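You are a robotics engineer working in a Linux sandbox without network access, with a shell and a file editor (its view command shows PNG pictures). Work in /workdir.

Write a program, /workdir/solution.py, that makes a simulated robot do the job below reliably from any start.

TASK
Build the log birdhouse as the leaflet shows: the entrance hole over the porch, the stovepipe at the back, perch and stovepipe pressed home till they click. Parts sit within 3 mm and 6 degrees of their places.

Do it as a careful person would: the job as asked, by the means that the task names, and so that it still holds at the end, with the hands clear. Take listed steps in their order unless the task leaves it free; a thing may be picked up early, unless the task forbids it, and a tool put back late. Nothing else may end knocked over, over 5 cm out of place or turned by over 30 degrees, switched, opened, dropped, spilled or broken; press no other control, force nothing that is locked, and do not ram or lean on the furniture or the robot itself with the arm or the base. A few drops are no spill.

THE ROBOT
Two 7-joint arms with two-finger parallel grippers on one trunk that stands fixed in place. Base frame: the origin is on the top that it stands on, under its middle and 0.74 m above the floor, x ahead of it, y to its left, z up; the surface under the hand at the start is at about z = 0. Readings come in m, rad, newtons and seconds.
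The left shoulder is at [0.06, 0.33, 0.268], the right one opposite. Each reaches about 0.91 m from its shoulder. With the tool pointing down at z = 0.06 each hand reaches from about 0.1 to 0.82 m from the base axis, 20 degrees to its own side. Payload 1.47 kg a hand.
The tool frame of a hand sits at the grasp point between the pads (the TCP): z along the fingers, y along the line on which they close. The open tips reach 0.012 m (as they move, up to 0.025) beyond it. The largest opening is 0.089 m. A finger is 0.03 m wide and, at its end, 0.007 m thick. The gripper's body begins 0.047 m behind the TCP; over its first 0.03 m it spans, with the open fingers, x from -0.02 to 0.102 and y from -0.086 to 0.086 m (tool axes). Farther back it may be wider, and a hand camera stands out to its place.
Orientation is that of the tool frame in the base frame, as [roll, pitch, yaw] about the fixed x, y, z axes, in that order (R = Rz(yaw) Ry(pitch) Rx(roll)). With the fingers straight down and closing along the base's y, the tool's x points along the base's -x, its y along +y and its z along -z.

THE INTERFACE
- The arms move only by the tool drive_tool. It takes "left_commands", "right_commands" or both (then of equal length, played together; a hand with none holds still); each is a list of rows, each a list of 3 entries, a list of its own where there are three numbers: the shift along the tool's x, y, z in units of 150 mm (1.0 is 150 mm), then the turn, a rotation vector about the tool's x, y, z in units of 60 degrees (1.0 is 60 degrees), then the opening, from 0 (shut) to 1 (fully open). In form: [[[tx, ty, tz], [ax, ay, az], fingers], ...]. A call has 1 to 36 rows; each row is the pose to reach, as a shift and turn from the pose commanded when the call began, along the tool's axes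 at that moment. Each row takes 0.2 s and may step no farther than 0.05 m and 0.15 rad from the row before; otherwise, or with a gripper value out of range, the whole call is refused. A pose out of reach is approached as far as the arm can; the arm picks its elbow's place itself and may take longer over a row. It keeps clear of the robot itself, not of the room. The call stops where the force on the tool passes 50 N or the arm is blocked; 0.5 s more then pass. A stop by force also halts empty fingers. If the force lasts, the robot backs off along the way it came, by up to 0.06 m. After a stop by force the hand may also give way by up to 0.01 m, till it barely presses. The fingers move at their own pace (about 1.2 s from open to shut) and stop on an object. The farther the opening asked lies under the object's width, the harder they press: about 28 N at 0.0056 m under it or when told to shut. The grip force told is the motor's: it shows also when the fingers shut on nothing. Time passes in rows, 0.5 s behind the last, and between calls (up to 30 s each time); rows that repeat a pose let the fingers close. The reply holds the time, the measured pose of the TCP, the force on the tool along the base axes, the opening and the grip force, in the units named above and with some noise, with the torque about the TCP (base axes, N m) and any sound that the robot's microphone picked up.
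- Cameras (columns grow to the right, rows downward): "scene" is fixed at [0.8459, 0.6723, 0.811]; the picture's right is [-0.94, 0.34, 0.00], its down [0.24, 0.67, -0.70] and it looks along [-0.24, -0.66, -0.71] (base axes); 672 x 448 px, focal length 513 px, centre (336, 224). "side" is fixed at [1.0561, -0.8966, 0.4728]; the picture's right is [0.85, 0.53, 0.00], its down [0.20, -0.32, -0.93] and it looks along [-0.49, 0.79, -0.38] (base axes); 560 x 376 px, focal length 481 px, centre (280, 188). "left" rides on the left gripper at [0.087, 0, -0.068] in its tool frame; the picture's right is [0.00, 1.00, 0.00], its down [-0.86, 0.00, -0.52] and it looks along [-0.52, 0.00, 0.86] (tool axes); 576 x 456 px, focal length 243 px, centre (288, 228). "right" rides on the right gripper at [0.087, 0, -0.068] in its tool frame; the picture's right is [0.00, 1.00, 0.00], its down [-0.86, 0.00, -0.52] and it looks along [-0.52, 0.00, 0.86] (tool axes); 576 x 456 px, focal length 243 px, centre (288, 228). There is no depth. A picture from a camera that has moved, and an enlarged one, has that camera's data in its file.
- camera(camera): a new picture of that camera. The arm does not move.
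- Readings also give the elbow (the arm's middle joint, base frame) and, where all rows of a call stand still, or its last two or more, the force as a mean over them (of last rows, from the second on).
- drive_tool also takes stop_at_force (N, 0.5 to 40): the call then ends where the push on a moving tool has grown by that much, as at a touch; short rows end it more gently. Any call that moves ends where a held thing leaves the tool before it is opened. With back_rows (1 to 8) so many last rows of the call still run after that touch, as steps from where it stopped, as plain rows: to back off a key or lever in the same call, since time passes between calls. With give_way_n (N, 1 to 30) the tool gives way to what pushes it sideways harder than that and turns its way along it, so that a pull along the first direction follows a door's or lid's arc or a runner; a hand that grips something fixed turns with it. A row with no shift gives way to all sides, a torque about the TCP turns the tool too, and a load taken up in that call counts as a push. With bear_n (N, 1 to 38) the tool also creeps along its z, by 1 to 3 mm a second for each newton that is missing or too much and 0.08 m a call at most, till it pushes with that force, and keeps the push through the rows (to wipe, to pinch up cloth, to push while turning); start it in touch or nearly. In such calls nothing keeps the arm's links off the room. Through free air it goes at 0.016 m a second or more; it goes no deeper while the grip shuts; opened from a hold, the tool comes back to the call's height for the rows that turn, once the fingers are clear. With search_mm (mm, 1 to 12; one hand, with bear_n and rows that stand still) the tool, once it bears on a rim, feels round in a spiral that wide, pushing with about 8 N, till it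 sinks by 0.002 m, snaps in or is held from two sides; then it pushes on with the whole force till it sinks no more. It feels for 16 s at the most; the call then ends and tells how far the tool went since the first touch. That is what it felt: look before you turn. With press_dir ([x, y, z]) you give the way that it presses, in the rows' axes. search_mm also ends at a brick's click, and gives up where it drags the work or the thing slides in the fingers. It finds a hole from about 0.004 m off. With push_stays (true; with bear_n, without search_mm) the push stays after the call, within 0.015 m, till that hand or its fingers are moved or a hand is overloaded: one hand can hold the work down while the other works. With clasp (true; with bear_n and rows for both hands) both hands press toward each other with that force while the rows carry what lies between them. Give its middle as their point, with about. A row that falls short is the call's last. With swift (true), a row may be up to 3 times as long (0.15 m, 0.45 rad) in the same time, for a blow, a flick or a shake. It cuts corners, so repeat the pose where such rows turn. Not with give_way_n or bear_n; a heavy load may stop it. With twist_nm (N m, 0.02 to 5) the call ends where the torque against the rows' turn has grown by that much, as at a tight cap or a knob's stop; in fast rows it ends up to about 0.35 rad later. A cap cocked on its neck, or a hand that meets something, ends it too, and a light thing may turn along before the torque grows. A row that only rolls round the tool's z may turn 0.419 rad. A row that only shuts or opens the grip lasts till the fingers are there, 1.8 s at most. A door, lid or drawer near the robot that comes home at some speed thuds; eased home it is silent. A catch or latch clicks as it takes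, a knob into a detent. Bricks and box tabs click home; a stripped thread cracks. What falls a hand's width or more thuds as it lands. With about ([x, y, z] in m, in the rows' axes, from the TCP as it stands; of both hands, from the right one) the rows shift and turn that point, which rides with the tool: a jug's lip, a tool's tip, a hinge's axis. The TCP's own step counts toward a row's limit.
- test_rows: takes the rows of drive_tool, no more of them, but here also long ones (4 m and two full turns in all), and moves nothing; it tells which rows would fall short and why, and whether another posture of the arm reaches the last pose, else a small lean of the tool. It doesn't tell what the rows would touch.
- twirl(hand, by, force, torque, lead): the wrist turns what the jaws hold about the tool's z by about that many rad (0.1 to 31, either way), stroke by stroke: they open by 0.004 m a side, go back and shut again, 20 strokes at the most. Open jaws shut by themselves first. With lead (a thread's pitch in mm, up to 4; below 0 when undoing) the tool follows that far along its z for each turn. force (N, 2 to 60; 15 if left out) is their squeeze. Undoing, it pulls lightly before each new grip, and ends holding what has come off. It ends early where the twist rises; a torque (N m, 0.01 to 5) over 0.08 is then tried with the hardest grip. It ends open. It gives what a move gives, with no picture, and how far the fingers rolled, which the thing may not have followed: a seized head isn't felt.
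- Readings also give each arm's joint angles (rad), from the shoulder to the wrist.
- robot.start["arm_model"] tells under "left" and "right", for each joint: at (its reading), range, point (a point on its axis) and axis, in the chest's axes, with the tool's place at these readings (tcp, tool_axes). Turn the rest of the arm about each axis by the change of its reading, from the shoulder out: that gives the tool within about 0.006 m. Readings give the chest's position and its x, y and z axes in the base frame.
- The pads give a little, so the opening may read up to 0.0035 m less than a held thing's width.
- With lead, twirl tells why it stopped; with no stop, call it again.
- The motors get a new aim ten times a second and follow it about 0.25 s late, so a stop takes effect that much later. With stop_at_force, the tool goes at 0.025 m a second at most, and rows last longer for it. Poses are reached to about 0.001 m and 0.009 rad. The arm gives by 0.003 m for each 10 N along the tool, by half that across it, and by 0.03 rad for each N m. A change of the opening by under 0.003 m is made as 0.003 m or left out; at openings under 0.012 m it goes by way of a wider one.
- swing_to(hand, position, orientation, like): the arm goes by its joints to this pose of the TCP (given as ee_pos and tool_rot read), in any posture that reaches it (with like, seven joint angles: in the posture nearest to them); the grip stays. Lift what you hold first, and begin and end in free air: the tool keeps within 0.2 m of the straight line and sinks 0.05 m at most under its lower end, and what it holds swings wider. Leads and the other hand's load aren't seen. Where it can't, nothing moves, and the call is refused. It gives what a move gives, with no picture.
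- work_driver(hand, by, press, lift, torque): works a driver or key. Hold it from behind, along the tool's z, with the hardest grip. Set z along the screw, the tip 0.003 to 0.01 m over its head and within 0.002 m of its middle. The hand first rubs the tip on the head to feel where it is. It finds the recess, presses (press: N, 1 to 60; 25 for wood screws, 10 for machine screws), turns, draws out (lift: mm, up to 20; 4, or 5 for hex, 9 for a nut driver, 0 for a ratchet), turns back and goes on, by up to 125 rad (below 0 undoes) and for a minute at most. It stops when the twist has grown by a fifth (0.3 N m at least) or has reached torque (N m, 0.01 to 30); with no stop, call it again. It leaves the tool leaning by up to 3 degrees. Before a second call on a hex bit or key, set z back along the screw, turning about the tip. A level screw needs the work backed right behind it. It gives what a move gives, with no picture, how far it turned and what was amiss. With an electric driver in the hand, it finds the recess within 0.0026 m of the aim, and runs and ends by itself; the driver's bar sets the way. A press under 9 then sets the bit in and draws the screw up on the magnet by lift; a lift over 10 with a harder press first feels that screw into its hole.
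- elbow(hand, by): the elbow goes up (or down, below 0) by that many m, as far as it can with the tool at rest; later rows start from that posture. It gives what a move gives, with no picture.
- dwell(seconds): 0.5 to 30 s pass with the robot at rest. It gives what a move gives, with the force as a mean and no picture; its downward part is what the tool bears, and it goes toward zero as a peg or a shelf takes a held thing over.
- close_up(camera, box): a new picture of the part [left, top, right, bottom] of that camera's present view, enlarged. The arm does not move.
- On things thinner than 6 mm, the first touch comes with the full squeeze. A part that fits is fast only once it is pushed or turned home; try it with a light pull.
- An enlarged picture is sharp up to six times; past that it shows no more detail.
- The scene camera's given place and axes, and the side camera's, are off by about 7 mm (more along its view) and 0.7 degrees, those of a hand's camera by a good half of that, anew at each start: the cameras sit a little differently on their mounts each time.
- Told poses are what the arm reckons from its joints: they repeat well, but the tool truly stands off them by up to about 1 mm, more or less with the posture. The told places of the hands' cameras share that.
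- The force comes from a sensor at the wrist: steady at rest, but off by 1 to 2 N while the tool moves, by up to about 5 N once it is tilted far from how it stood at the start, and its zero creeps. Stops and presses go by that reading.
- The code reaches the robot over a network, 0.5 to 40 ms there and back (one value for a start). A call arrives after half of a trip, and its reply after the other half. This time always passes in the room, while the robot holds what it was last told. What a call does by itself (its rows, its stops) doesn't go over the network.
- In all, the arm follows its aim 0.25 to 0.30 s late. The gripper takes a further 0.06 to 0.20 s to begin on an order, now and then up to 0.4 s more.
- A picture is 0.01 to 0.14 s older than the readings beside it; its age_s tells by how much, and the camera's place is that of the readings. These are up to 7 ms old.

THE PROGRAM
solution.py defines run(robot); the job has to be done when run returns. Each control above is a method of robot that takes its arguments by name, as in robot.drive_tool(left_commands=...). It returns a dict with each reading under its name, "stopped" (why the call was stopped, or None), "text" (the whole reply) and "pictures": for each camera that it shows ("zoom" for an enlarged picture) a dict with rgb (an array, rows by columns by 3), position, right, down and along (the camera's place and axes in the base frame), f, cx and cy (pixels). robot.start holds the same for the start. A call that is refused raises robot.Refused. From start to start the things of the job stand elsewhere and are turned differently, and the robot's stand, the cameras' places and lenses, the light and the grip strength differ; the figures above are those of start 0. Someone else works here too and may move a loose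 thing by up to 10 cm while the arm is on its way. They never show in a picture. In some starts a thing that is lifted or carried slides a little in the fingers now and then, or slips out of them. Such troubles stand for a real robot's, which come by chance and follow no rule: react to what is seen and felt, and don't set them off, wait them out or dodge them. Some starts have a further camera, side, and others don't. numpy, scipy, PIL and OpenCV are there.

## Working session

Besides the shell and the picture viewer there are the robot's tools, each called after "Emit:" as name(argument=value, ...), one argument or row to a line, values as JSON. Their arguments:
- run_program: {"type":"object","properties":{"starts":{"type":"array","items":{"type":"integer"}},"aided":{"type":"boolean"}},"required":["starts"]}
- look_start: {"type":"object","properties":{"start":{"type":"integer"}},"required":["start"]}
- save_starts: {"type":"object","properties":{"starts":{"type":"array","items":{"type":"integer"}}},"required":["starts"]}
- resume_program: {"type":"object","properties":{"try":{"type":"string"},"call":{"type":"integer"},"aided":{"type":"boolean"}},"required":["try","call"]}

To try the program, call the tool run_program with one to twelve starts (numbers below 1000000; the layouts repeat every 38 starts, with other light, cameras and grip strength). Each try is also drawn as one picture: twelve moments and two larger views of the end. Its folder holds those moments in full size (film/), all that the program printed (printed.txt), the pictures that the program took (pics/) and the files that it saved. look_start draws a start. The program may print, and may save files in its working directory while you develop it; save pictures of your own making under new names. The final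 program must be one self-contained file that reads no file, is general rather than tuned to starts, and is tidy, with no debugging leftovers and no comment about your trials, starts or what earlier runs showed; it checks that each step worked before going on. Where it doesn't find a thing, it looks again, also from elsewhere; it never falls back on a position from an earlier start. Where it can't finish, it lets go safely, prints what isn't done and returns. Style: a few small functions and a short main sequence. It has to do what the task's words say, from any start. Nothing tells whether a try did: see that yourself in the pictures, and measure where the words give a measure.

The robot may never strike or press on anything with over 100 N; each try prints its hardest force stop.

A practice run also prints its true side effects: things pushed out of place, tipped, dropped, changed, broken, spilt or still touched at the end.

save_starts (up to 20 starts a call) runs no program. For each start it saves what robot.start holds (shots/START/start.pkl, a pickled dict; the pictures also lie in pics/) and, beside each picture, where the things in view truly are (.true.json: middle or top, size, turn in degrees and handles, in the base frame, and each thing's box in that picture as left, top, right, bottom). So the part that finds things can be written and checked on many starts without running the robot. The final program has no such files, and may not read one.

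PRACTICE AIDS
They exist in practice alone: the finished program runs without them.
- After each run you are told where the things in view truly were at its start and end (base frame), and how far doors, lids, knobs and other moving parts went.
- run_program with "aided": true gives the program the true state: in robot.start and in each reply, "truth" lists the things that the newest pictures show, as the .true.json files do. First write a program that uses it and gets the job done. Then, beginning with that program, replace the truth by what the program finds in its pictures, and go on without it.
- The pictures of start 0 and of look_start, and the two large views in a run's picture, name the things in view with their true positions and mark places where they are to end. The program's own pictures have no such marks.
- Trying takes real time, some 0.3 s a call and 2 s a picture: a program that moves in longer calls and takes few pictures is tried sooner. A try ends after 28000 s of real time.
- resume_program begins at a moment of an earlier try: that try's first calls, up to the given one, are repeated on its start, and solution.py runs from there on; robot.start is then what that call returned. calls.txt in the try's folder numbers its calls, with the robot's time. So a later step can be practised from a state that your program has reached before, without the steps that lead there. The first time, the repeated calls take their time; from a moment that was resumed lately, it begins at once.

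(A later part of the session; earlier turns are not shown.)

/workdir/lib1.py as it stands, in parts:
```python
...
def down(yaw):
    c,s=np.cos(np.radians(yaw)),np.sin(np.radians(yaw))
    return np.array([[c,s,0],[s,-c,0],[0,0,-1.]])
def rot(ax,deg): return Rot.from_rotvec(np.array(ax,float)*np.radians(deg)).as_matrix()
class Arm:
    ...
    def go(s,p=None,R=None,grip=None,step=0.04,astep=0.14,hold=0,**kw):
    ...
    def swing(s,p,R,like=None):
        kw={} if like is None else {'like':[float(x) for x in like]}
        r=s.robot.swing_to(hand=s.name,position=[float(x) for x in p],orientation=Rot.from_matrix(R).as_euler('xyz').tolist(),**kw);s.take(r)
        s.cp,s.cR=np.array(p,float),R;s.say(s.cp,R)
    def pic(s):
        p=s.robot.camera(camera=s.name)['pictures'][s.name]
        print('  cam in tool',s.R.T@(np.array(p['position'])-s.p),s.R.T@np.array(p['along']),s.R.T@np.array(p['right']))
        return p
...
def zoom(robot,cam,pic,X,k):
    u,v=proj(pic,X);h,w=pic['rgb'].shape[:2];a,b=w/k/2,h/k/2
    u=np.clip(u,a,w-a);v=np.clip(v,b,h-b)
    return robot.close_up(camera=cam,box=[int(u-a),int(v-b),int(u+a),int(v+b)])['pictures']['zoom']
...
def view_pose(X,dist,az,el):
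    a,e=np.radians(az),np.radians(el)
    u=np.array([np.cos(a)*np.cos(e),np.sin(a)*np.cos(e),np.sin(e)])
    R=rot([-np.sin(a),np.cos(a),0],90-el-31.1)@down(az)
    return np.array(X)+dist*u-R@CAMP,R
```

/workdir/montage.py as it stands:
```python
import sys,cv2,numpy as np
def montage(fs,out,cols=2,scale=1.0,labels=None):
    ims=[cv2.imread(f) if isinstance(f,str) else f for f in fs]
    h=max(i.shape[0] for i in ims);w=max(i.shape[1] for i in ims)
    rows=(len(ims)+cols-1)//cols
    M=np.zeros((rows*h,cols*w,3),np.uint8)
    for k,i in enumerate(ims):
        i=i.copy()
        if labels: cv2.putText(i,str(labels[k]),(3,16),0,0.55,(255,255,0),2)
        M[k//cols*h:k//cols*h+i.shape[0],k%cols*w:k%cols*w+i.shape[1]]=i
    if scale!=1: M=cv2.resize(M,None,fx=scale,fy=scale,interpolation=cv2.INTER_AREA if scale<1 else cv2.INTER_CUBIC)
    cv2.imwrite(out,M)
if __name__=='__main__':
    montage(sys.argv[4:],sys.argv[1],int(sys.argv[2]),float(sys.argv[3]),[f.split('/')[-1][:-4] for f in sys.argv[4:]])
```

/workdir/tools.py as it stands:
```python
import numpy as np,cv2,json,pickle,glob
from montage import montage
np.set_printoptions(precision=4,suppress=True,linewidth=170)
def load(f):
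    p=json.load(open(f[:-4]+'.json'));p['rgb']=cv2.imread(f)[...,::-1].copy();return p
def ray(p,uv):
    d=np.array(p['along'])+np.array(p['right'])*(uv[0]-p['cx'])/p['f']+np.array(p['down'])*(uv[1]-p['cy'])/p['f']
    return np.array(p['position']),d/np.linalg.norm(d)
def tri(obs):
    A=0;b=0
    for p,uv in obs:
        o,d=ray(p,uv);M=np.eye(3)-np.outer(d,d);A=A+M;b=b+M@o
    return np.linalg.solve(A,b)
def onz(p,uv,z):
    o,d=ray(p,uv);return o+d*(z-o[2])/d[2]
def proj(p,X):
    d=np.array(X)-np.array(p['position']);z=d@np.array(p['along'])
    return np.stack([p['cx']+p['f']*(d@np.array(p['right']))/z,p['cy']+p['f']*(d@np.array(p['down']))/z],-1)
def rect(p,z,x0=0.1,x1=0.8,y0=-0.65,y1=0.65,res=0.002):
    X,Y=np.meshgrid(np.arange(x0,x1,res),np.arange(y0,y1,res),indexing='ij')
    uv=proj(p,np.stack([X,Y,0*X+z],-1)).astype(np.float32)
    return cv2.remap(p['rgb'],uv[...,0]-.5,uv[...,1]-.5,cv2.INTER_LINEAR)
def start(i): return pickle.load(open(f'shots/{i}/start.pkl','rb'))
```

```bash
cd /workdir; grep -v 'cam in' runs/009_start0/printed.txt | sed -e 's/err.*q \[/q [/' -e 's/F \[.*None//' | awk 'NR<3 || NR%2==1 || /leant|refused/' | cut -c1-200; ls runs/009_start0/pics/*.png | xargs -n1 basename | sed 's/.png//' | tr '\n' ' '
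```

```text
left t 2.0 to [0.4 0.4 0.3] q [-0.143 -0.452 -0.051  2.267 -0.021  1.323 -1.751]  []
right t 4.1 to [ 0.45 -0.33  0.3 ] q [ 0.009 -0.302 -0.007  2.145 -0.002  1.299 -1.566]  []
right t 7.1 to [ 0.5293 -0.05    0.2152] q [ 0.866  0.272 -0.363  1.758  0.093  1.115  0.478]  []
right t 11.1 to [ 0.446 -0.05   0.219] q [-0.396 -0.408  1.089  2.433  0.065  0.513  0.677]  []
right t 15.3 to [0.48   0.0135 0.2102] q [ 1.314  0.37  -0.71   1.709  0.194  1.197 -1.016]  []
right t 18.7 to [ 0.48   -0.0751  0.2205] q [ 0.464 -0.03  -0.072  2.178  0.552  0.89  -1.511]  []
right t 21.8 to [ 0.4314 -0.0414  0.2152] q [ 0.581  0.023  0.073  2.051  0.012  1.077 -2.32 ]  []
right t 28.6 to [ 0.48   -0.1272  0.2041] q [-0.148 -0.033  0.536  2.164  0.195  0.953  1.85 ]  []
right t 32.1 to [ 0.569  -0.139   0.2076] q [ 0.653  0.443 -0.517  1.564  0.485  1.417  0.81 ]  []
refused it found no way there; nothing moved
right t 38.0 to [ 0.3222 -0.2949  0.1059] q [ 1.066 -0.909 -0.756  3.04   1.899 -0.506  0.869]  []
left t 45.3 to [ 0.5293 -0.05    0.2152] q [ 0.764  0.454 -0.099  1.478  0.033  1.194  0.665]  []
left t 48.2 to [ 0.446 -0.05   0.219] q [ 1.045  0.061 -0.155  2.121 -0.599  0.721  1.302]  []
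left t 52.7 to [ 0.48   -0.1135  0.2102] q [ 0.82   0.548  0.012  1.333 -0.052  1.311 -0.723]  []
left t 55.6 to [ 0.48   -0.0249  0.2205] q [ 0.201  0.119  0.4    2.037  0.469  0.785 -1.278]  []
left t 58.8 to [ 0.4314 -0.0586  0.2152] q [ 0.675  0.246  0.138  1.77  -0.017  1.141 -2.15 ]  []
left t 65.6 to [0.48   0.0465 0.2271] q [ 0.71   0.068 -0.173  1.988  0.171  1.014  2.021]  []
left t 68.7 to [0.569  0.039  0.2076] q [0.182 0.527 0.298 1.417 0.162 1.333 1.187]  []
left t 72.2 to [0.5149 0.15   0.169 ] q [ 0.696 -0.079 -0.314  2.475 -0.691  0.328  0.99 ]  []
left t 75.5 to [0.608  0.15   0.1611] q [0.29  0.538 0.014 1.477 0.037 1.276 0.291]  []
left t 79.5 to [0.55   0.2143 0.2211] q [ 0.326  0.122 -0.091  1.915 -0.009  1.112  1.81 ]  []
left t 85.0 to [0.55   0.1037 0.1657] q [ 0.471  0.311 -0.016  1.82  -0.066  1.038 -1.084]  []
left t 88.3 to [0.6173 0.0827 0.1619] q [ 0.527  0.901 -0.14   0.871 -0.009  1.688 -0.358]  []
left t 92.8 to [0.5178 0.1383 0.1692] q [ 0.288  0.157  0.11   2.025 -0.005  0.97  -2.395]  []
left t 98.3 to [0.4888 0.3041 0.2504] q [ 0.356 -0.445 -0.25   2.55  -0.405  0.616  0.565]  []
left t 102.2 to [0.6349 0.3298 0.2076] q [-0.108  0.712  0.148  1.059 -0.031  1.698  0.195]  []
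left t 105.7 to [0.4869 0.4449 0.1961] q [-0.611  0.021  0.161  2.131  0.44   1.147  1.08 ]  ['the left upper arm leant on something, up to 7 N']
left t 110.0 to [0.5351 0.1711 0.1961] q [ 0.595  0.325 -0.14   1.723 -0.297  1.361 -0.84 ]  []
left t 113.5 to [0.5424 0.1301 0.1397] q [ 0.969  0.761 -0.497  1.386 -0.232  1.578 -0.834]  []
left t 118.4 to [0.4506 0.286  0.2411] q [ 0.527 -0.271 -0.382  2.26  -0.101  1.152 -2.592]  []
000_left 000_right 000_scene 000_side 006_right 007_zoom 008_zoom 012_right 013_zoom 014_zoom 017_right 018_zoom 022_right 023_zoom 026_right 027_zoom 031_right 032_zoom 033_zoom 036_right 037_zoom 042_right 043_zoom 044_zoom 049_left 050_zoom 054_left 055_zoom 059_left 060_zoom 063_left 064_zoom 068_left 069_zoom 073_left 074_zoom 077_left 078_zoom 082_left 083_zoom 084_zoom 085_zoom 086_zoom 089_left 090_zoom 091_zoom 092_zoom 093_zoom 097_left 098_zoom 099_zoom 100_zoom 101_zoom 105_left 106_zoom 107_zoom 108_zoom 109_zoom 112_left 113_zoom 114_zoom 115_zoom 116_zoom 120_left 121_zoom 122_zoom 123_zoom 124_zoom 128_left 129_zoom 133_left 134_zoom 137_left 138_zoom 142_left 143_zoom 146_left 147_zoom 151_left 152_zoom 
```

```bash
cd /workdir; cat lib1.py > solution.py; cat >> solution.py <<'E'
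def run(robot):
    L=Arm(robot,'left');R=Arm(robot,'right')
    R.swing([0.45,-0.33,0.3],down(90),[0,0,0,2,0,1.2,-1.5])
    L.swing([0.6,0.33,0.25],down(270),[0,0.4,0,1.5,0,1.1,-1.5])
    sh=[0.12,0.3,0.29]
    for az,el,d in ((-40,5,.42),(-75,20,.42),(-50,50,.4)):
        try: R.swing(*view_pose(sh,d,az,el),[0.5,0,0,2,0,1.2,1.2])
        except robot.Refused as e: print(e);continue
        R.go(hold=2);p=R.pic();zoom(robot,'right',p,sh,2.2)
    R.swing([0.45,-0.33,0.3],down(90),[0,0,0,2,0,1.2,-1.5])
    L.swing([0.566,0.088,0.2],down(353),[0.5,0.4,0,1.5,0,1.1,0.3])
    L.go(grip=0.35);L.pic()
    L.go([0.566,0.088,0.080],step=0.02,stop_at_force=5)
    L.go(grip=0);L.go(hold=2);L.pic()
    L.go([0.566,0.088,0.2]);L.go([0.5,0.1,0.36],down(360),hold=2);L.pic()
    X=[0.5,0.1,0.32]
    for az,el,d in ((-90,0,.25),(-90,-35,.25)):
        R.swing(*view_pose(X,d,az,el),[0,0,0,2,1,1.5,1.2]);R.go(hold=2);p=R.pic();zoom(robot,'right',p,X,2.5)
    L.go(None,rot([1,0,0],-50)@down(360),hold=2);p=R.pic();zoom(robot,'right',p,L.p+L.R@[0,0,0.05],2.5);zoom(robot,'right',p,L.p+L.R@[0.048,0,0.06],6)
    L.go([0.5,0.1,0.36],down(360))
    L.go([0.566,0.088,0.2],down(353));L.go([0.566,0.088,0.079],stop_at_force=4);L.go(grip=0.4);L.go([0.566,0.088,0.2])
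    L.go([0.511,0.308,0.2],down(280.5));L.pic()
    L.go([0.511,0.308,0.09],stop_at_force=4);L.go([0.511,0.308,0.10]);L.go(grip=0);L.go(hold=2);L.pic()
    L.go([0.511,0.308,0.2]);L.go([0.5,0.15,0.4],down(270),hold=2);L.pic()
    X=[0.5,0.15,0.34]
    for az,el,d in ((-90,0,.33),(-90,-30,.3)):
        R.swing(*view_pose(X,d,az,el),[0,0,0,2,1,1.5,1.2]);R.go(hold=2);p=R.pic();zoom(robot,'right',p,X,1.7)
    L.go(None,down(360),hold=2);L.go(None,rot([1,0,0],-45)@down(360),hold=2);p=R.pic();zoom(robot,'right',p,L.p+L.R@[0,0,0.05],1.5)
E
```

```text
(no output)
```

Emit:
run_program(
  starts=[0],
)

```text
start 0: the program ran to its end; ended at 81 s after 61 calls; force stops 0; side effects: bh roof is still touched; picture: runs/010_start0/film.png
truly, at the start (base frame, m): split sill log middle [0.715, 0.001, 0.011], turned -82.0 degrees; split sill log middle [0.634, -0.05, 0.014], turned 90.0 degrees; notched log middle [0.701, -0.251, 0.02], turned 99.0 degrees; notched log middle [0.67, -0.42, 0.02], turned 90.0 degrees; notched log middle [0.616, -0.25, 0.02], turned 90.0 degrees; notched log middle [0.616, -0.42, 0.02], turned 90.0 degrees; notched log middle [0.562, -0.25, 0.02], turned 90.0 degrees; notched log middle [0.562, -0.42, 0.02], turned 90.0 degrees; notched log middle [0.508, -0.25, 0.02], turned 90.0 degrees; notched log middle [0.508, -0.42, 0.02], turned 90.0 degrees; notched log middle [0.454, -0.25, 0.02], turned 90.0 degrees; notched log middle [0.454, -0.42, 0.02], turned 90.0 degrees; notched log middle [0.368, -0.246, 0.02], turned 72.0 degrees; notched log middle [0.404, -0.446, 0.02], turned -97.0 degrees; entrance gable middle [0.409, 0.078, 0.049], turned -159.0 degrees; plain gable middle [0.566, 0.088, 0.049], turned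 173.0 degrees
truly, at the end (base frame, m): split sill log middle [0.715, 0.001, 0.011], turned -82.0 degrees; split sill log middle [0.634, -0.05, 0.014], turned 90.0 degrees; notched log middle [0.701, -0.251, 0.02], turned 100.0 degrees; notched log middle [0.67, -0.42, 0.02], turned 90.0 degrees; notched log middle [0.616, -0.25, 0.02], turned 90.0 degrees; notched log middle [0.616, -0.42, 0.02], turned 90.0 degrees; notched log middle [0.562, -0.25, 0.02], turned 90.0 degrees; notched log middle [0.562, -0.42, 0.02], turned 90.0 degrees; notched log middle [0.508, -0.25, 0.02], turned 90.0 degrees; notched log middle [0.508, -0.42, 0.02], turned 90.0 degrees; notched log middle [0.454, -0.25, 0.02], turned 90.0 degrees; notched log middle [0.454, -0.42, 0.02], turned 90.0 degrees; notched log middle [0.368, -0.246, 0.02], turned 72.0 degrees; notched log middle [0.404, -0.446, 0.02], turned -97.0 degrees; entrance gable middle [0.409, 0.078, 0.049], turned -159.0 degrees; plain gable middle [0.566, 0.089, 0.049], turned 173.0 degrees
the force on the tool changed by as much as was asked; the commanded pose now lies on the row's line, as far along as the tool got []
left t 63.6 to [0.511 0.308 0.1  ] err [-1.  -1.2  0.3] [0. 0. 0.] q [ 0.154  0.127 -0.105  2.29   0.024  0.724 -1.349] F [-0.4  0.4  0.1] gap 0.0359 0.0 None []
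left t 64.9 to [0.511 0.308 0.1  ] err [-0.6 -0.7  1.8] [ 0.01 -0.06  0.  ] q [ 0.154  0.126 -0.105  2.288  0.024  0.726 -1.349] F [0.2 0.5 2.5] gap 0.016 27.8 None []
left t 66.1 to [0.511 0.308 0.1  ] err [-0.9 -0.8  1.9] [0. 0. 0.] q [ 0.154  0.126 -0.105  2.288  0.024  0.728 -1.349] F [-0.2  0.5  3.2] gap 0.016 27.8 None []
  cam in tool [ 0.0873  0.0003 -0.0659] [-0.5179  0.0001  0.8554] [-0.0003  1.     -0.0002]
left t 67.4 to [0.511 0.308 0.2  ] err [-0.8 -0.8  0.6] [0. 0. 0.] q [ 0.152 -0.033 -0.101  2.161  0.     1.014 -1.332] F [-0.1  0.2 -0.8] gap 0.016 27.8 None []
left t 69.8 to [0.5  0.15 0.4 ] err [-1.  -0.9 -0.1] [ 0.29  0.21 -0.18] q [ 0.312  0.024  0.082  1.517 -0.007  1.604 -1.18 ] F [-0.1 -0.3 -1.2] gap 0.016 27.8 None []
  cam in tool [ 0.0875  0.0005 -0.0663] [-0.5189 -0.0009  0.8548] [-0.0011  1.      0.0004]
right t 71.3 to [ 0.5    -0.0777  0.3799] err [ 0.4    -0.4083  0.6125] [ 0.11  0.11 -0.12] q [-0.141 -0.112  0.258  2.019  1.112  1.309  1.328] F [ 0.2  0.6 -0.1] gap 0.0887 0.1 None []
right t 72.5 to [ 0.5    -0.0777  0.3799] err [-0.1    -0.2083 -0.0875] [ 0.29  0.16 -0.02] q [-0.141 -0.11   0.258  2.019  1.114  1.311  1.325] F [ 0.4  0.6 -0.1] gap 0.0887 0.1 None []
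  cam in tool [ 0.0873 -0.0005 -0.0669] [-0.5178 -0.0004  0.8555] [-0.0008  1.      0.    ]
right t 74.0 to [ 0.5    -0.0411  0.2757] err [ 0.3    -0.1502  0.1023] [-0.03  0.1   0.02] q [-0.136  0.204  0.26   2.225  1.613  1.438  0.716] F [ 0.2  0.4 -0.1] gap 0.0887 0.0 None []
right t 75.1 to [ 0.5    -0.0411  0.2757] err [-0.5     0.2498  0.3023] [ 0.02  0.02 -0.04] q [-0.134  0.202  0.26   2.227  1.614  1.438  0.714] F [ 0.5  0.5 -0.1] gap 0.0887 0.2 None []
  cam in tool [ 0.0878 -0.0008 -0.0676] [-0.5176  0.0008  0.8557] [-0.0004  1.     -0.0011]
left t 78.5 to [0.5  0.15 0.4 ] err [-0.7 -1.  -0.6] [ 0.09  0.11 -0.23] q [ 0.318  0.024  0.075  1.52  -0.003  1.6    0.389] F [-0.2  0.  -1. ] gap 0.016 27.6 None []
left t 80.7 to [0.5  0.15 0.4 ] err [-0.8 -1.5  0.2] [ 0.39  0.23 -0.17] q [ 0.183 -0.131 -0.134  1.878  0.771  1.412 -0.089] F [ 0.4  0.9 -0.3] gap 0.016 28.1 None []
  cam in tool [ 0.0879 -0.0009 -0.0677] [-0.5176  0.0008  0.8557] [-0.0005  1.     -0.0011]
```

```bash
cd /workdir; grep -v 'cam in' runs/010_start0/printed.txt | sed -e 's/q \[[^]]*\]//' | cut -c1-230; python3 montage.py v/a.png 4 0.7 $(ls runs/010_start0/pics/*.png | tail -n +5 | grep -v right)
```

```text
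right t 2.2 to [ 0.45 -0.33  0.3 ] err [ 0.4 -0.4  0.4] [-0.11 -0.09 -0.1 ]  F [0.1 0.3 0.1] gap 0.0887 0.0 None []
left t 4.1 to [0.6  0.33 0.25] err [0.3 0.5 0.1] [-0.17  0.21  0.33]  F [-0.3  0.6  0.1] gap 0.0887 0.0 None []
right t 8.0 to [0.3598 0.0988 0.3574] err [0.1232 0.1966 0.1756] [-0.09  0.24  0.2 ]  F [0.1 0.5 0. ] gap 0.0887 0.0 None []
right t 9.2 to [0.3598 0.0988 0.3574] err [ 0.2232 -0.1034 -0.0244] [-0.11  0.11  0.22]  F [0.1 0.5 0.1] gap 0.0887 0.1 None []
right t 11.1 to [0.1937 0.0248 0.4361] err [ 0.465  -0.6172 -0.039 ] [ 0.1   0.1  -0.11]  F [0.3 0.1 0.1] gap 0.0887 0.0 None []
right t 12.2 to [0.1937 0.0248 0.4361] err [ 0.565  -0.2172  0.061 ] [-0.04  0.16  0.01]  F [-0.1  0.5 -0.1] gap 0.0887 0.0 None []
it found no way there; nothing moved
right t 17.0 to [ 0.45 -0.33  0.3 ] err [-0.6 -0.1 -0.1] [-0.11  0.21 -0.1 ]  F [-0.1 -0.1  0.1] gap 0.0887 0.1 None []
left t 19.8 to [0.566 0.088 0.2  ] err [-0.1 -0.1  0.2] [-0.06  0.24  0.07]  F [-0.5  0.1  0.4] gap 0.0887 0.0 None []
left t 21.4 to [0.566 0.088 0.2  ] err [-0.1  0.   0.2] [-0.06  0.24  0.07]  F [-0.3  0.1  0.4] gap 0.0315 0.1 None []
left t 26.8 to [0.566 0.088 0.08 ] err [ 0.1  0.1 -0.4] [-0.06  0.3   0.07]  F [-0.2  0.   0.2] gap 0.0315 0.0 None []
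left t 28.1 to [0.566 0.088 0.08 ] err [ 0.1  0.1 -0.5] [-0.06  0.3   0.07]  F [-0.2 -0.1  0.4] gap 0.0101 27.7 None []
left t 29.3 to [0.566 0.088 0.08 ] err [ 0.1  0.1 -0.5] [-0.06  0.3   0.07]  F [-0.2 -0.1  0.3] gap 0.0101 28.2 None []
left t 30.6 to [0.566 0.088 0.2  ] err [-0.1  0.1 -0.4] [-0.06  0.3   0.07]  F [-0.2  0.2 -0.2] gap 0.0101 27.9 None []
left t 32.6 to [0.5  0.1  0.36] err [0.1 0.6 0.2] [-0.21 -0.11 -0.  ]  F [-0.2  0.3 -0.3] gap 0.0101 28.0 None []
right t 36.6 to [ 0.5    -0.0477  0.3599] err [-0.4     0.5917 -0.1875] [ 0.23  0.11 -0.12]  F [ 0.   0.4 -0.3] gap 0.0887 0.2 None []
right t 37.7 to [ 0.5    -0.0477  0.3599] err [-0.1     0.2917  0.0125] [ 0.17  0.02 -0.1 ]  F [ 0.2  0.3 -0.1] gap 0.0887 0.1 None []
right t 39.3 to [ 0.5    -0.0439  0.268 ] err [ 0.4    -0.2395 -0.1614] [-0.19 -0.09 -0.11]  F [0.  0.6 0.1] gap 0.0887 0.0 None []
right t 40.5 to [ 0.5    -0.0439  0.268 ] err [ 0.1    -0.0395 -0.0614] [-0.3  -0.06 -0.05]  F [ 0.2  0.6 -0.2] gap 0.0887 0.1 None []
left t 42.9 to [0.5  0.1  0.36] err [-0.2  0.4  0. ] [ 0.12  0.11 -0.11]  F [0.4 0.7 0.3] gap 0.0101 28.0 None []
left t 45.0 to [0.5  0.1  0.36] err [-0.2  0.7  0. ] [-0.03  0.11 -0.11]  F [-0.4  0.4 -0.5] gap 0.0101 28.2 None []
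left t 46.7 to [0.566 0.088 0.2  ] err [-0.4  0.1 -0.4] [ 0.02 -0.12 -0.22]  F [-0.2  0.  -0.4] gap 0.0101 27.6 None []
left t 52.5 to [0.566 0.088 0.079] err [-0.1  0.4  0.6] [ 0.03 -0.   -0.22]  F [0.  0.3 0.5] gap 0.0101 27.9 stopped in row 4 (left hand): the force on the tool changed by as much as was asked; the commanded pose now lies on the r
left t 53.6 to [0.5659 0.0884 0.0796] err [ 0.   0.  -0.1] [0. 0. 0.]  F [0.  0.2 0.2] gap 0.0359 0.0 None []
left t 55.0 to [0.566 0.088 0.2  ] err [-0.7  0.   0.2] [0. 0. 0.]  F [-0.4  0.1 -0.2] gap 0.0359 0.1 None []
left t 57.5 to [0.511 0.308 0.2  ] err [-1.2 -0.4  0. ] [-0.29 -0.03  0.32]  F [-0.3 -0.1 -0.2] gap 0.0359 0.1 None []
left t 62.8 to [0.511 0.308 0.09 ] err [0.  0.  3.8] [-0.16 -0.07  0.37]  F [-0.1  0.2  0. ] gap 0.0359 0.0 stopped in row 3 (left hand): the force on the tool changed by as much as was asked; the commanded pose now lies on the ro
left t 63.6 to [0.511 0.308 0.1  ] err [-1.  -1.2  0.3] [0. 0. 0.]  F [-0.4  0.4  0.1] gap 0.0359 0.0 None []
left t 64.9 to [0.511 0.308 0.1  ] err [-0.6 -0.7  1.8] [ 0.01 -0.06  0.  ]  F [0.2 0.5 2.5] gap 0.016 27.8 None []
left t 66.1 to [0.511 0.308 0.1  ] err [-0.9 -0.8  1.9] [0. 0. 0.]  F [-0.2  0.5  3.2] gap 0.016 27.8 None []
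left t 67.4 to [0.511 0.308 0.2  ] err [-0.8 -0.8  0.6] [0. 0. 0.]  F [-0.1  0.2 -0.8] gap 0.016 27.8 None []
left t 69.8 to [0.5  0.15 0.4 ] err [-1.  -0.9 -0.1] [ 0.29  0.21 -0.18]  F [-0.1 -0.3 -1.2] gap 0.016 27.8 None []
right t 71.3 to [ 0.5    -0.0777  0.3799] err [ 0.4    -0.4083  0.6125] [ 0.11  0.11 -0.12]  F [ 0.2  0.6 -0.1] gap 0.0887 0.1 None []
right t 72.5 to [ 0.5    -0.0777  0.3799] err [-0.1    -0.2083 -0.0875] [ 0.29  0.16 -0.02]  F [ 0.4  0.6 -0.1] gap 0.0887 0.1 None []
right t 74.0 to [ 0.5    -0.0411  0.2757] err [ 0.3    -0.1502  0.1023] [-0.03  0.1   0.02]  F [ 0.2  0.4 -0.1] gap 0.0887 0.0 None []
right t 75.1 to [ 0.5    -0.0411  0.2757] err [-0.5     0.2498  0.3023] [ 0.02  0.02 -0.04]  F [ 0.5  0.5 -0.1] gap 0.0887 0.2 None []
left t 78.5 to [0.5  0.15 0.4 ] err [-0.7 -1.  -0.6] [ 0.09  0.11 -0.23]  F [-0.2  0.  -1. ] gap 0.016 27.6 None []
left t 80.7 to [0.5  0.15 0.4 ] err [-0.8 -1.5  0.2] [ 0.39  0.23 -0.17]  F [ 0.4  0.9 -0.3] gap 0.016 28.1 None []
```

View /workdir/v/a.png

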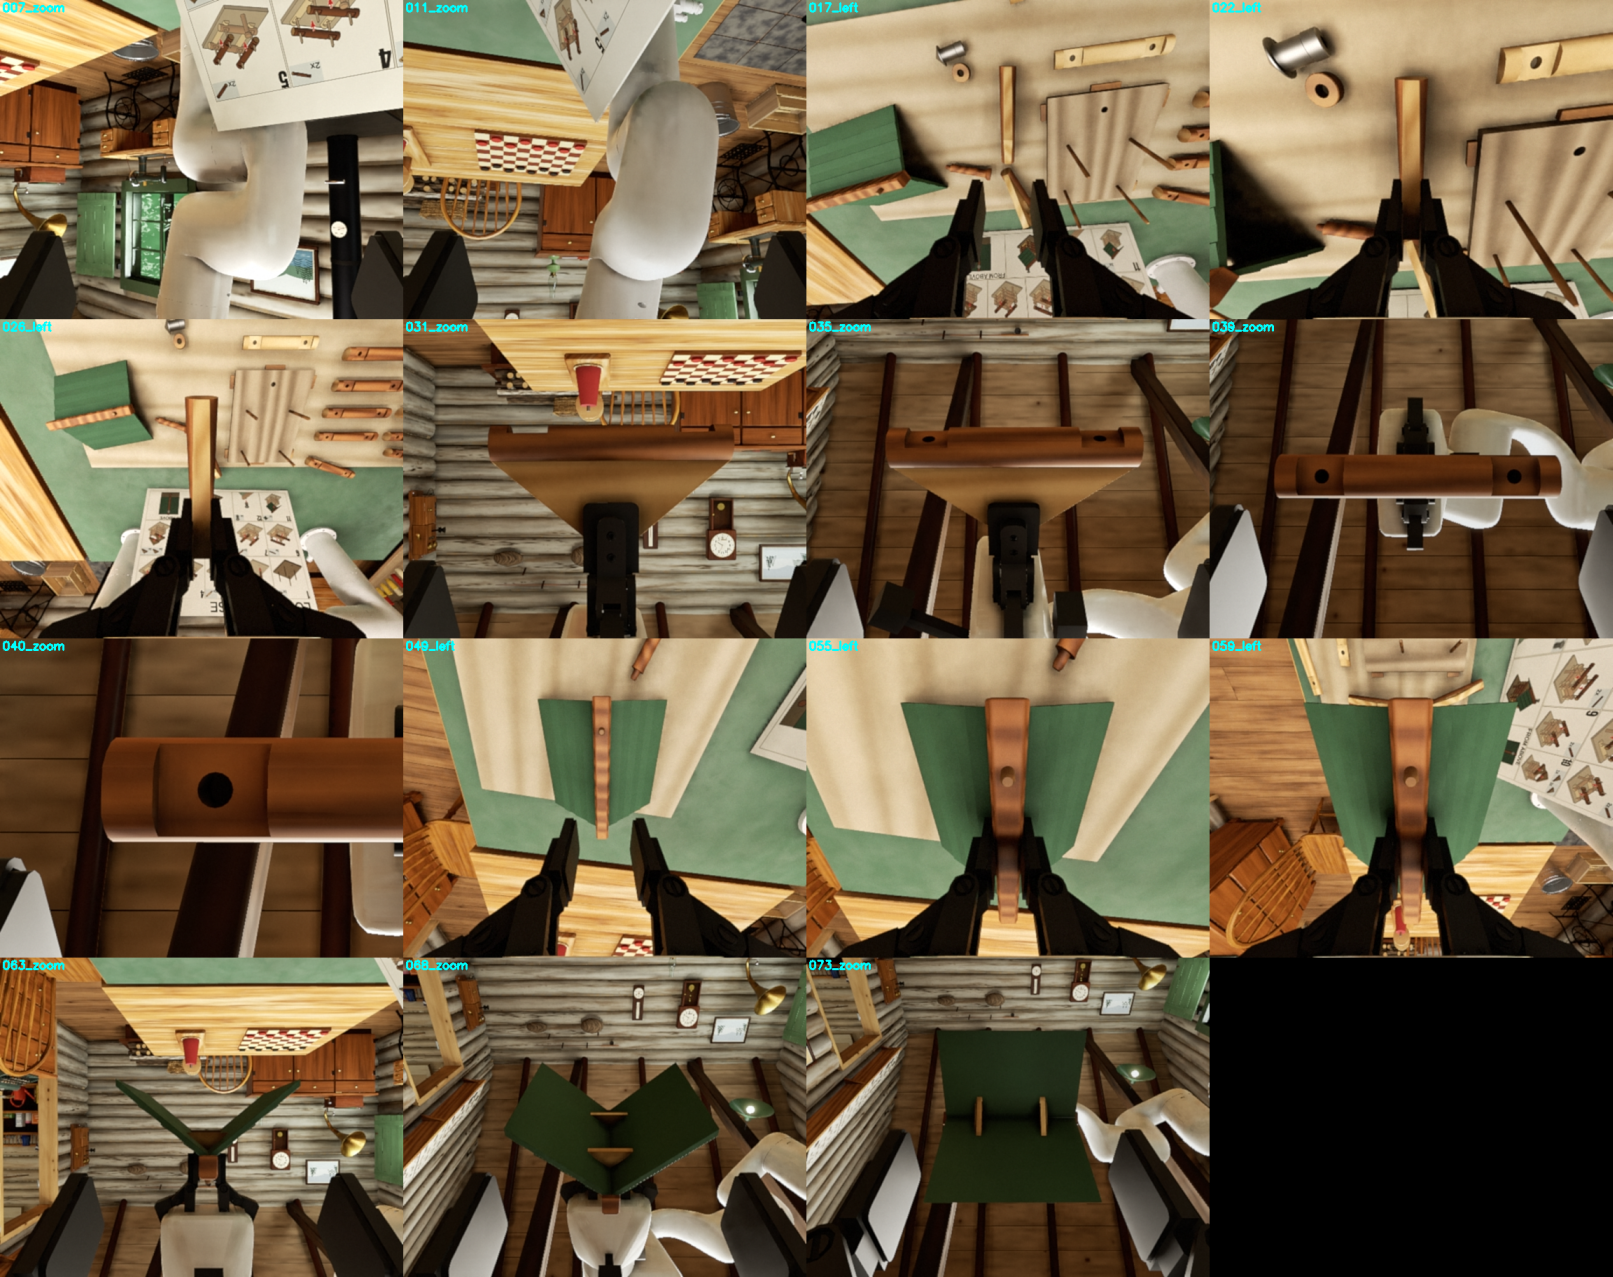

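```bash
cd /workdir; grep -o 'stopped in.*' runs/010_start0/printed.txt; ls runs/010_start0/pics/*.png | xargs -n1 basename | sed 's/.png//' | tr '\n' ' '
```

```text
stopped in row 4 (left hand): the force on the tool changed by as much as was asked; the commanded pose now lies on the row's line, as far along as the tool got []
stopped in row 3 (left hand): the force on the tool changed by as much as was asked; the commanded pose now lies on the row's line, as far along as the tool got []
000_left 000_right 000_scene 000_side 006_right 007_zoom 010_right 011_zoom 017_left 022_left 026_left 030_right 031_zoom 034_right 035_zoom 038_right 039_zoom 040_zoom 049_left 055_left 059_left 062_right 063_zoom 067_right 068_zoom 072_right 073_zoom 
```

```bash
cd /workdir; cat > colstat.py <<'E'
from tools import *
def samp(p,X):
    uv=proj(p,np.array(X));u,v=uv[:,0].astype(int),uv[:,1].astype(int)
    ok=(u>2)&(u<573)&(v>2)&(v<265)
    return p['rgb'][v[ok],u[ok]].astype(float)
def st(c):
    if len(c)==0: return '   -   '*3
    c=c+4;return '%4d %5.2f %5.2f'%(np.median(c[:,1]),np.median(np.log(c[:,0]/c[:,1])),np.median(np.log(c[:,1]/c[:,2])))
for i in range(20):
    s=start(i);T=json.load(open(f'shots/{i}/pics/000_scene.true.json'))['things']
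    yb=[t['centre'][1] for t in T if t['name']=='notched log' and t['yaw']==90 and t['centre'][1]>-.27][0]+0.2
    for n in('left','right'):
        p=s['pictures'][n];o=[]
        for name,dz in(('notched log',.008),('split sill log',.004)):
            o.append(st(samp(p,[np.array(t['centre'])+[k*np.cos(np.radians(t['yaw'])),k*np.sin(np.radians(t['yaw'])),dz] for t in T if t['name']==name for k in np.linspace(-.03,.03,9)])))
        o.append(st(samp(p,[[x,yb+y,.009] for x in np.linspace(.38,.69,12) for y in(-.11,.095,-.285,.3,.2)])))
        o.append(st(samp(p,[[x,yb+y,.02] for x in np.linspace(.4,.58,12) for y in(-.03,0,.03)])))
        o.append(st(samp(p,[[x,yb+y,.0] for x in (.33,.34) for y in np.linspace(-.4,.4,30)])))
        print('%2d %s'%(i,n[0]),' | '.join(o))
E
echo "      log | sill | board | base | mat"; python3 colstat.py
python3 -c "
from tools import *
montage([start(i)['pictures']['left']['rgb'][:330,:,::-1] for i in (1,2,4,7,8,10,11,12,13,15,16,18)],'v/a.png',3,0.9,[1,2,4,7,8,10,11,12,13,15,16,18])"
```

```text
      log | sill | board | base | mat
 0 l  121  0.42  0.54 |    -      -      -    |  185  0.11  0.25 |  182  0.14  0.24 |  149 -0.14  0.27
 0 r  115  0.41  0.50 |    -      -      -    |  170  0.10  0.25 |  176  0.09  0.20 |  135 -0.17  0.24
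 1 l  123  0.32  0.36 |  218  0.07  0.18 |  158  0.10  0.22 |  188  0.07  0.14 |  124 -0.24  0.19
 1 r  115  0.34  0.36 |    -      -      -    |  165  0.09  0.18 |  184  0.06  0.13 |  129 -0.24  0.17
 2 l  146  0.32  0.37 |    -      -      -    |  160  0.10  0.20 |  193  0.06  0.12 |  128 -0.23  0.15
 2 r  157  0.26  0.33 |    -      -      -    |  165  0.08  0.16 |  161  0.08  0.14 |  138 -0.25  0.14
 3 l  166  0.34  0.49 |    -      -      -    |  205  0.09  0.17 |  207  0.10  0.16 |  162 -0.15  0.19
 3 r  141  0.34  0.42 |  210  0.10  0.23 |  184  0.09  0.16 |  166  0.12  0.21 |    -      -      -   
 4 l  123  0.32  0.44 |    -      -      -    |  196  0.07  0.20 |  205  0.06  0.17 |  160 -0.22  0.21
 4 r   86  0.51  0.54 |    -      -      -    |  182  0.12  0.22 |  192  0.11  0.18 |  159 -0.17  0.20
 5 l  126  0.36  0.46 |    -      -      -    |  178  0.07  0.18 |  173  0.09  0.16 |  134 -0.24  0.20
 5 r  140  0.35  0.40 |  227  0.09  0.17 |  184  0.09  0.16 |    -      -      -    |    -      -      -   
 6 l  122  0.44  0.48 |    -      -      -    |  187  0.13  0.20 |  178  0.14  0.19 |  147 -0.16  0.22
 6 r  123  0.32  0.39 |  209  0.03  0.18 |  175  0.03  0.15 |  170  0.05  0.15 |  152 -0.23  0.14
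 7 l  124  0.37  0.41 |    -      -      -    |  158  0.12  0.26 |  172  0.11  0.19 |  118 -0.20  0.24
 7 r  138  0.32  0.39 |    -      -      -    |  171  0.09  0.24 |  166  0.10  0.20 |  121 -0.23  0.21
 8 l  198  0.15  0.17 |    -      -      -    |  166  0.14  0.25 |  176  0.12  0.19 |  127 -0.18  0.22
 8 r  124  0.43  0.42 |    -      -      -    |  165  0.19  0.28 |  189  0.15  0.20 |  142 -0.12  0.24
 9 l  168  0.28  0.34 |    -      -      -    |  227  0.07  0.15 |  229  0.08  0.13 |  192 -0.19  0.15
 9 r  154  0.26  0.33 |    -      -      -    |  189  0.04  0.13 |    -      -      -    |  179 -0.20  0.12
10 l  151  0.24  0.30 |    -      -      -    |  149  0.13  0.26 |  181  0.08  0.17 |  118 -0.22  0.21
10 r  122  0.32  0.41 |    -      -      -    |  135  0.12  0.26 |  163  0.07  0.18 |  108 -0.21  0.21
11 l  121  0.18  0.28 |    -      -      -    |  158  0.13  0.26 |  178  0.11  0.20 |  124 -0.18  0.22
11 r  112  0.35  0.46 |  175  0.11  0.26 |  128  0.13  0.27 |  145  0.11  0.21 |  108 -0.19  0.24
12 l  121  0.29  0.42 |  220  0.05  0.18 |  183  0.06  0.19 |  183  0.06  0.17 |  134 -0.25  0.23
12 r  153  0.28  0.41 |  230  0.05  0.18 |  180  0.07  0.21 |    -      -      -    |    -      -      -   
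13 l  120  0.35  0.47 |  232  0.08  0.21 |  183  0.10  0.26 |  192  0.10  0.19 |    -      -      -   
13 r  158  0.30  0.43 |  235  0.06  0.22 |  182  0.10  0.25 |  193  0.08  0.20 |  162 -0.17  0.22
14 l  118  0.43  0.54 |  191  0.14  0.32 |  157  0.14  0.27 |  165  0.14  0.24 |  136 -0.15  0.26
14 r  119  0.40  0.49 |  201  0.10  0.25 |  147  0.15  0.28 |  163  0.13  0.22 |  124 -0.14  0.24
15 l  128  0.40  0.53 |    -      -      -    |  152  0.16  0.29 |  162  0.15  0.23 |  130 -0.11  0.27
15 r  127  0.33  0.42 |    -      -      -    |  160  0.08  0.18 |  166  0.08  0.14 |  132 -0.20  0.16
16 l  119  0.45  0.45 |    -      -      -    |  182  0.11  0.17 |  188  0.12  0.14 |  143 -0.20  0.16
16 r  120  0.40  0.40 |    -      -      -    |  188  0.07  0.15 |  193  0.07  0.12 |  153 -0.21  0.13
17 l  129  0.36  0.45 |    -      -      -    |  156  0.11  0.22 |  169  0.10  0.17 |  121 -0.21  0.19
17 r  129  0.33  0.39 |    -      -      -    |  153  0.07  0.19 |  174  0.05  0.14 |  127 -0.25  0.15
18 l  135  0.38  0.48 |    -      -      -    |  177  0.09  0.21 |  185  0.09  0.18 |  146 -0.21  0.20
18 r  103  0.37  0.45 |    -      -      -    |  153  0.08  0.21 |  174  0.07  0.15 |  129 -0.23  0.18
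19 l  154  0.35  0.47 |  224  0.12  0.26 |  179  0.13  0.23 |  174  0.14  0.21 |  141 -0.13  0.22
19 r  170  0.28  0.36 |    -      -      -    |  154  0.25  0.28 |    -      -      -    |  169 -0.11  0.16
```

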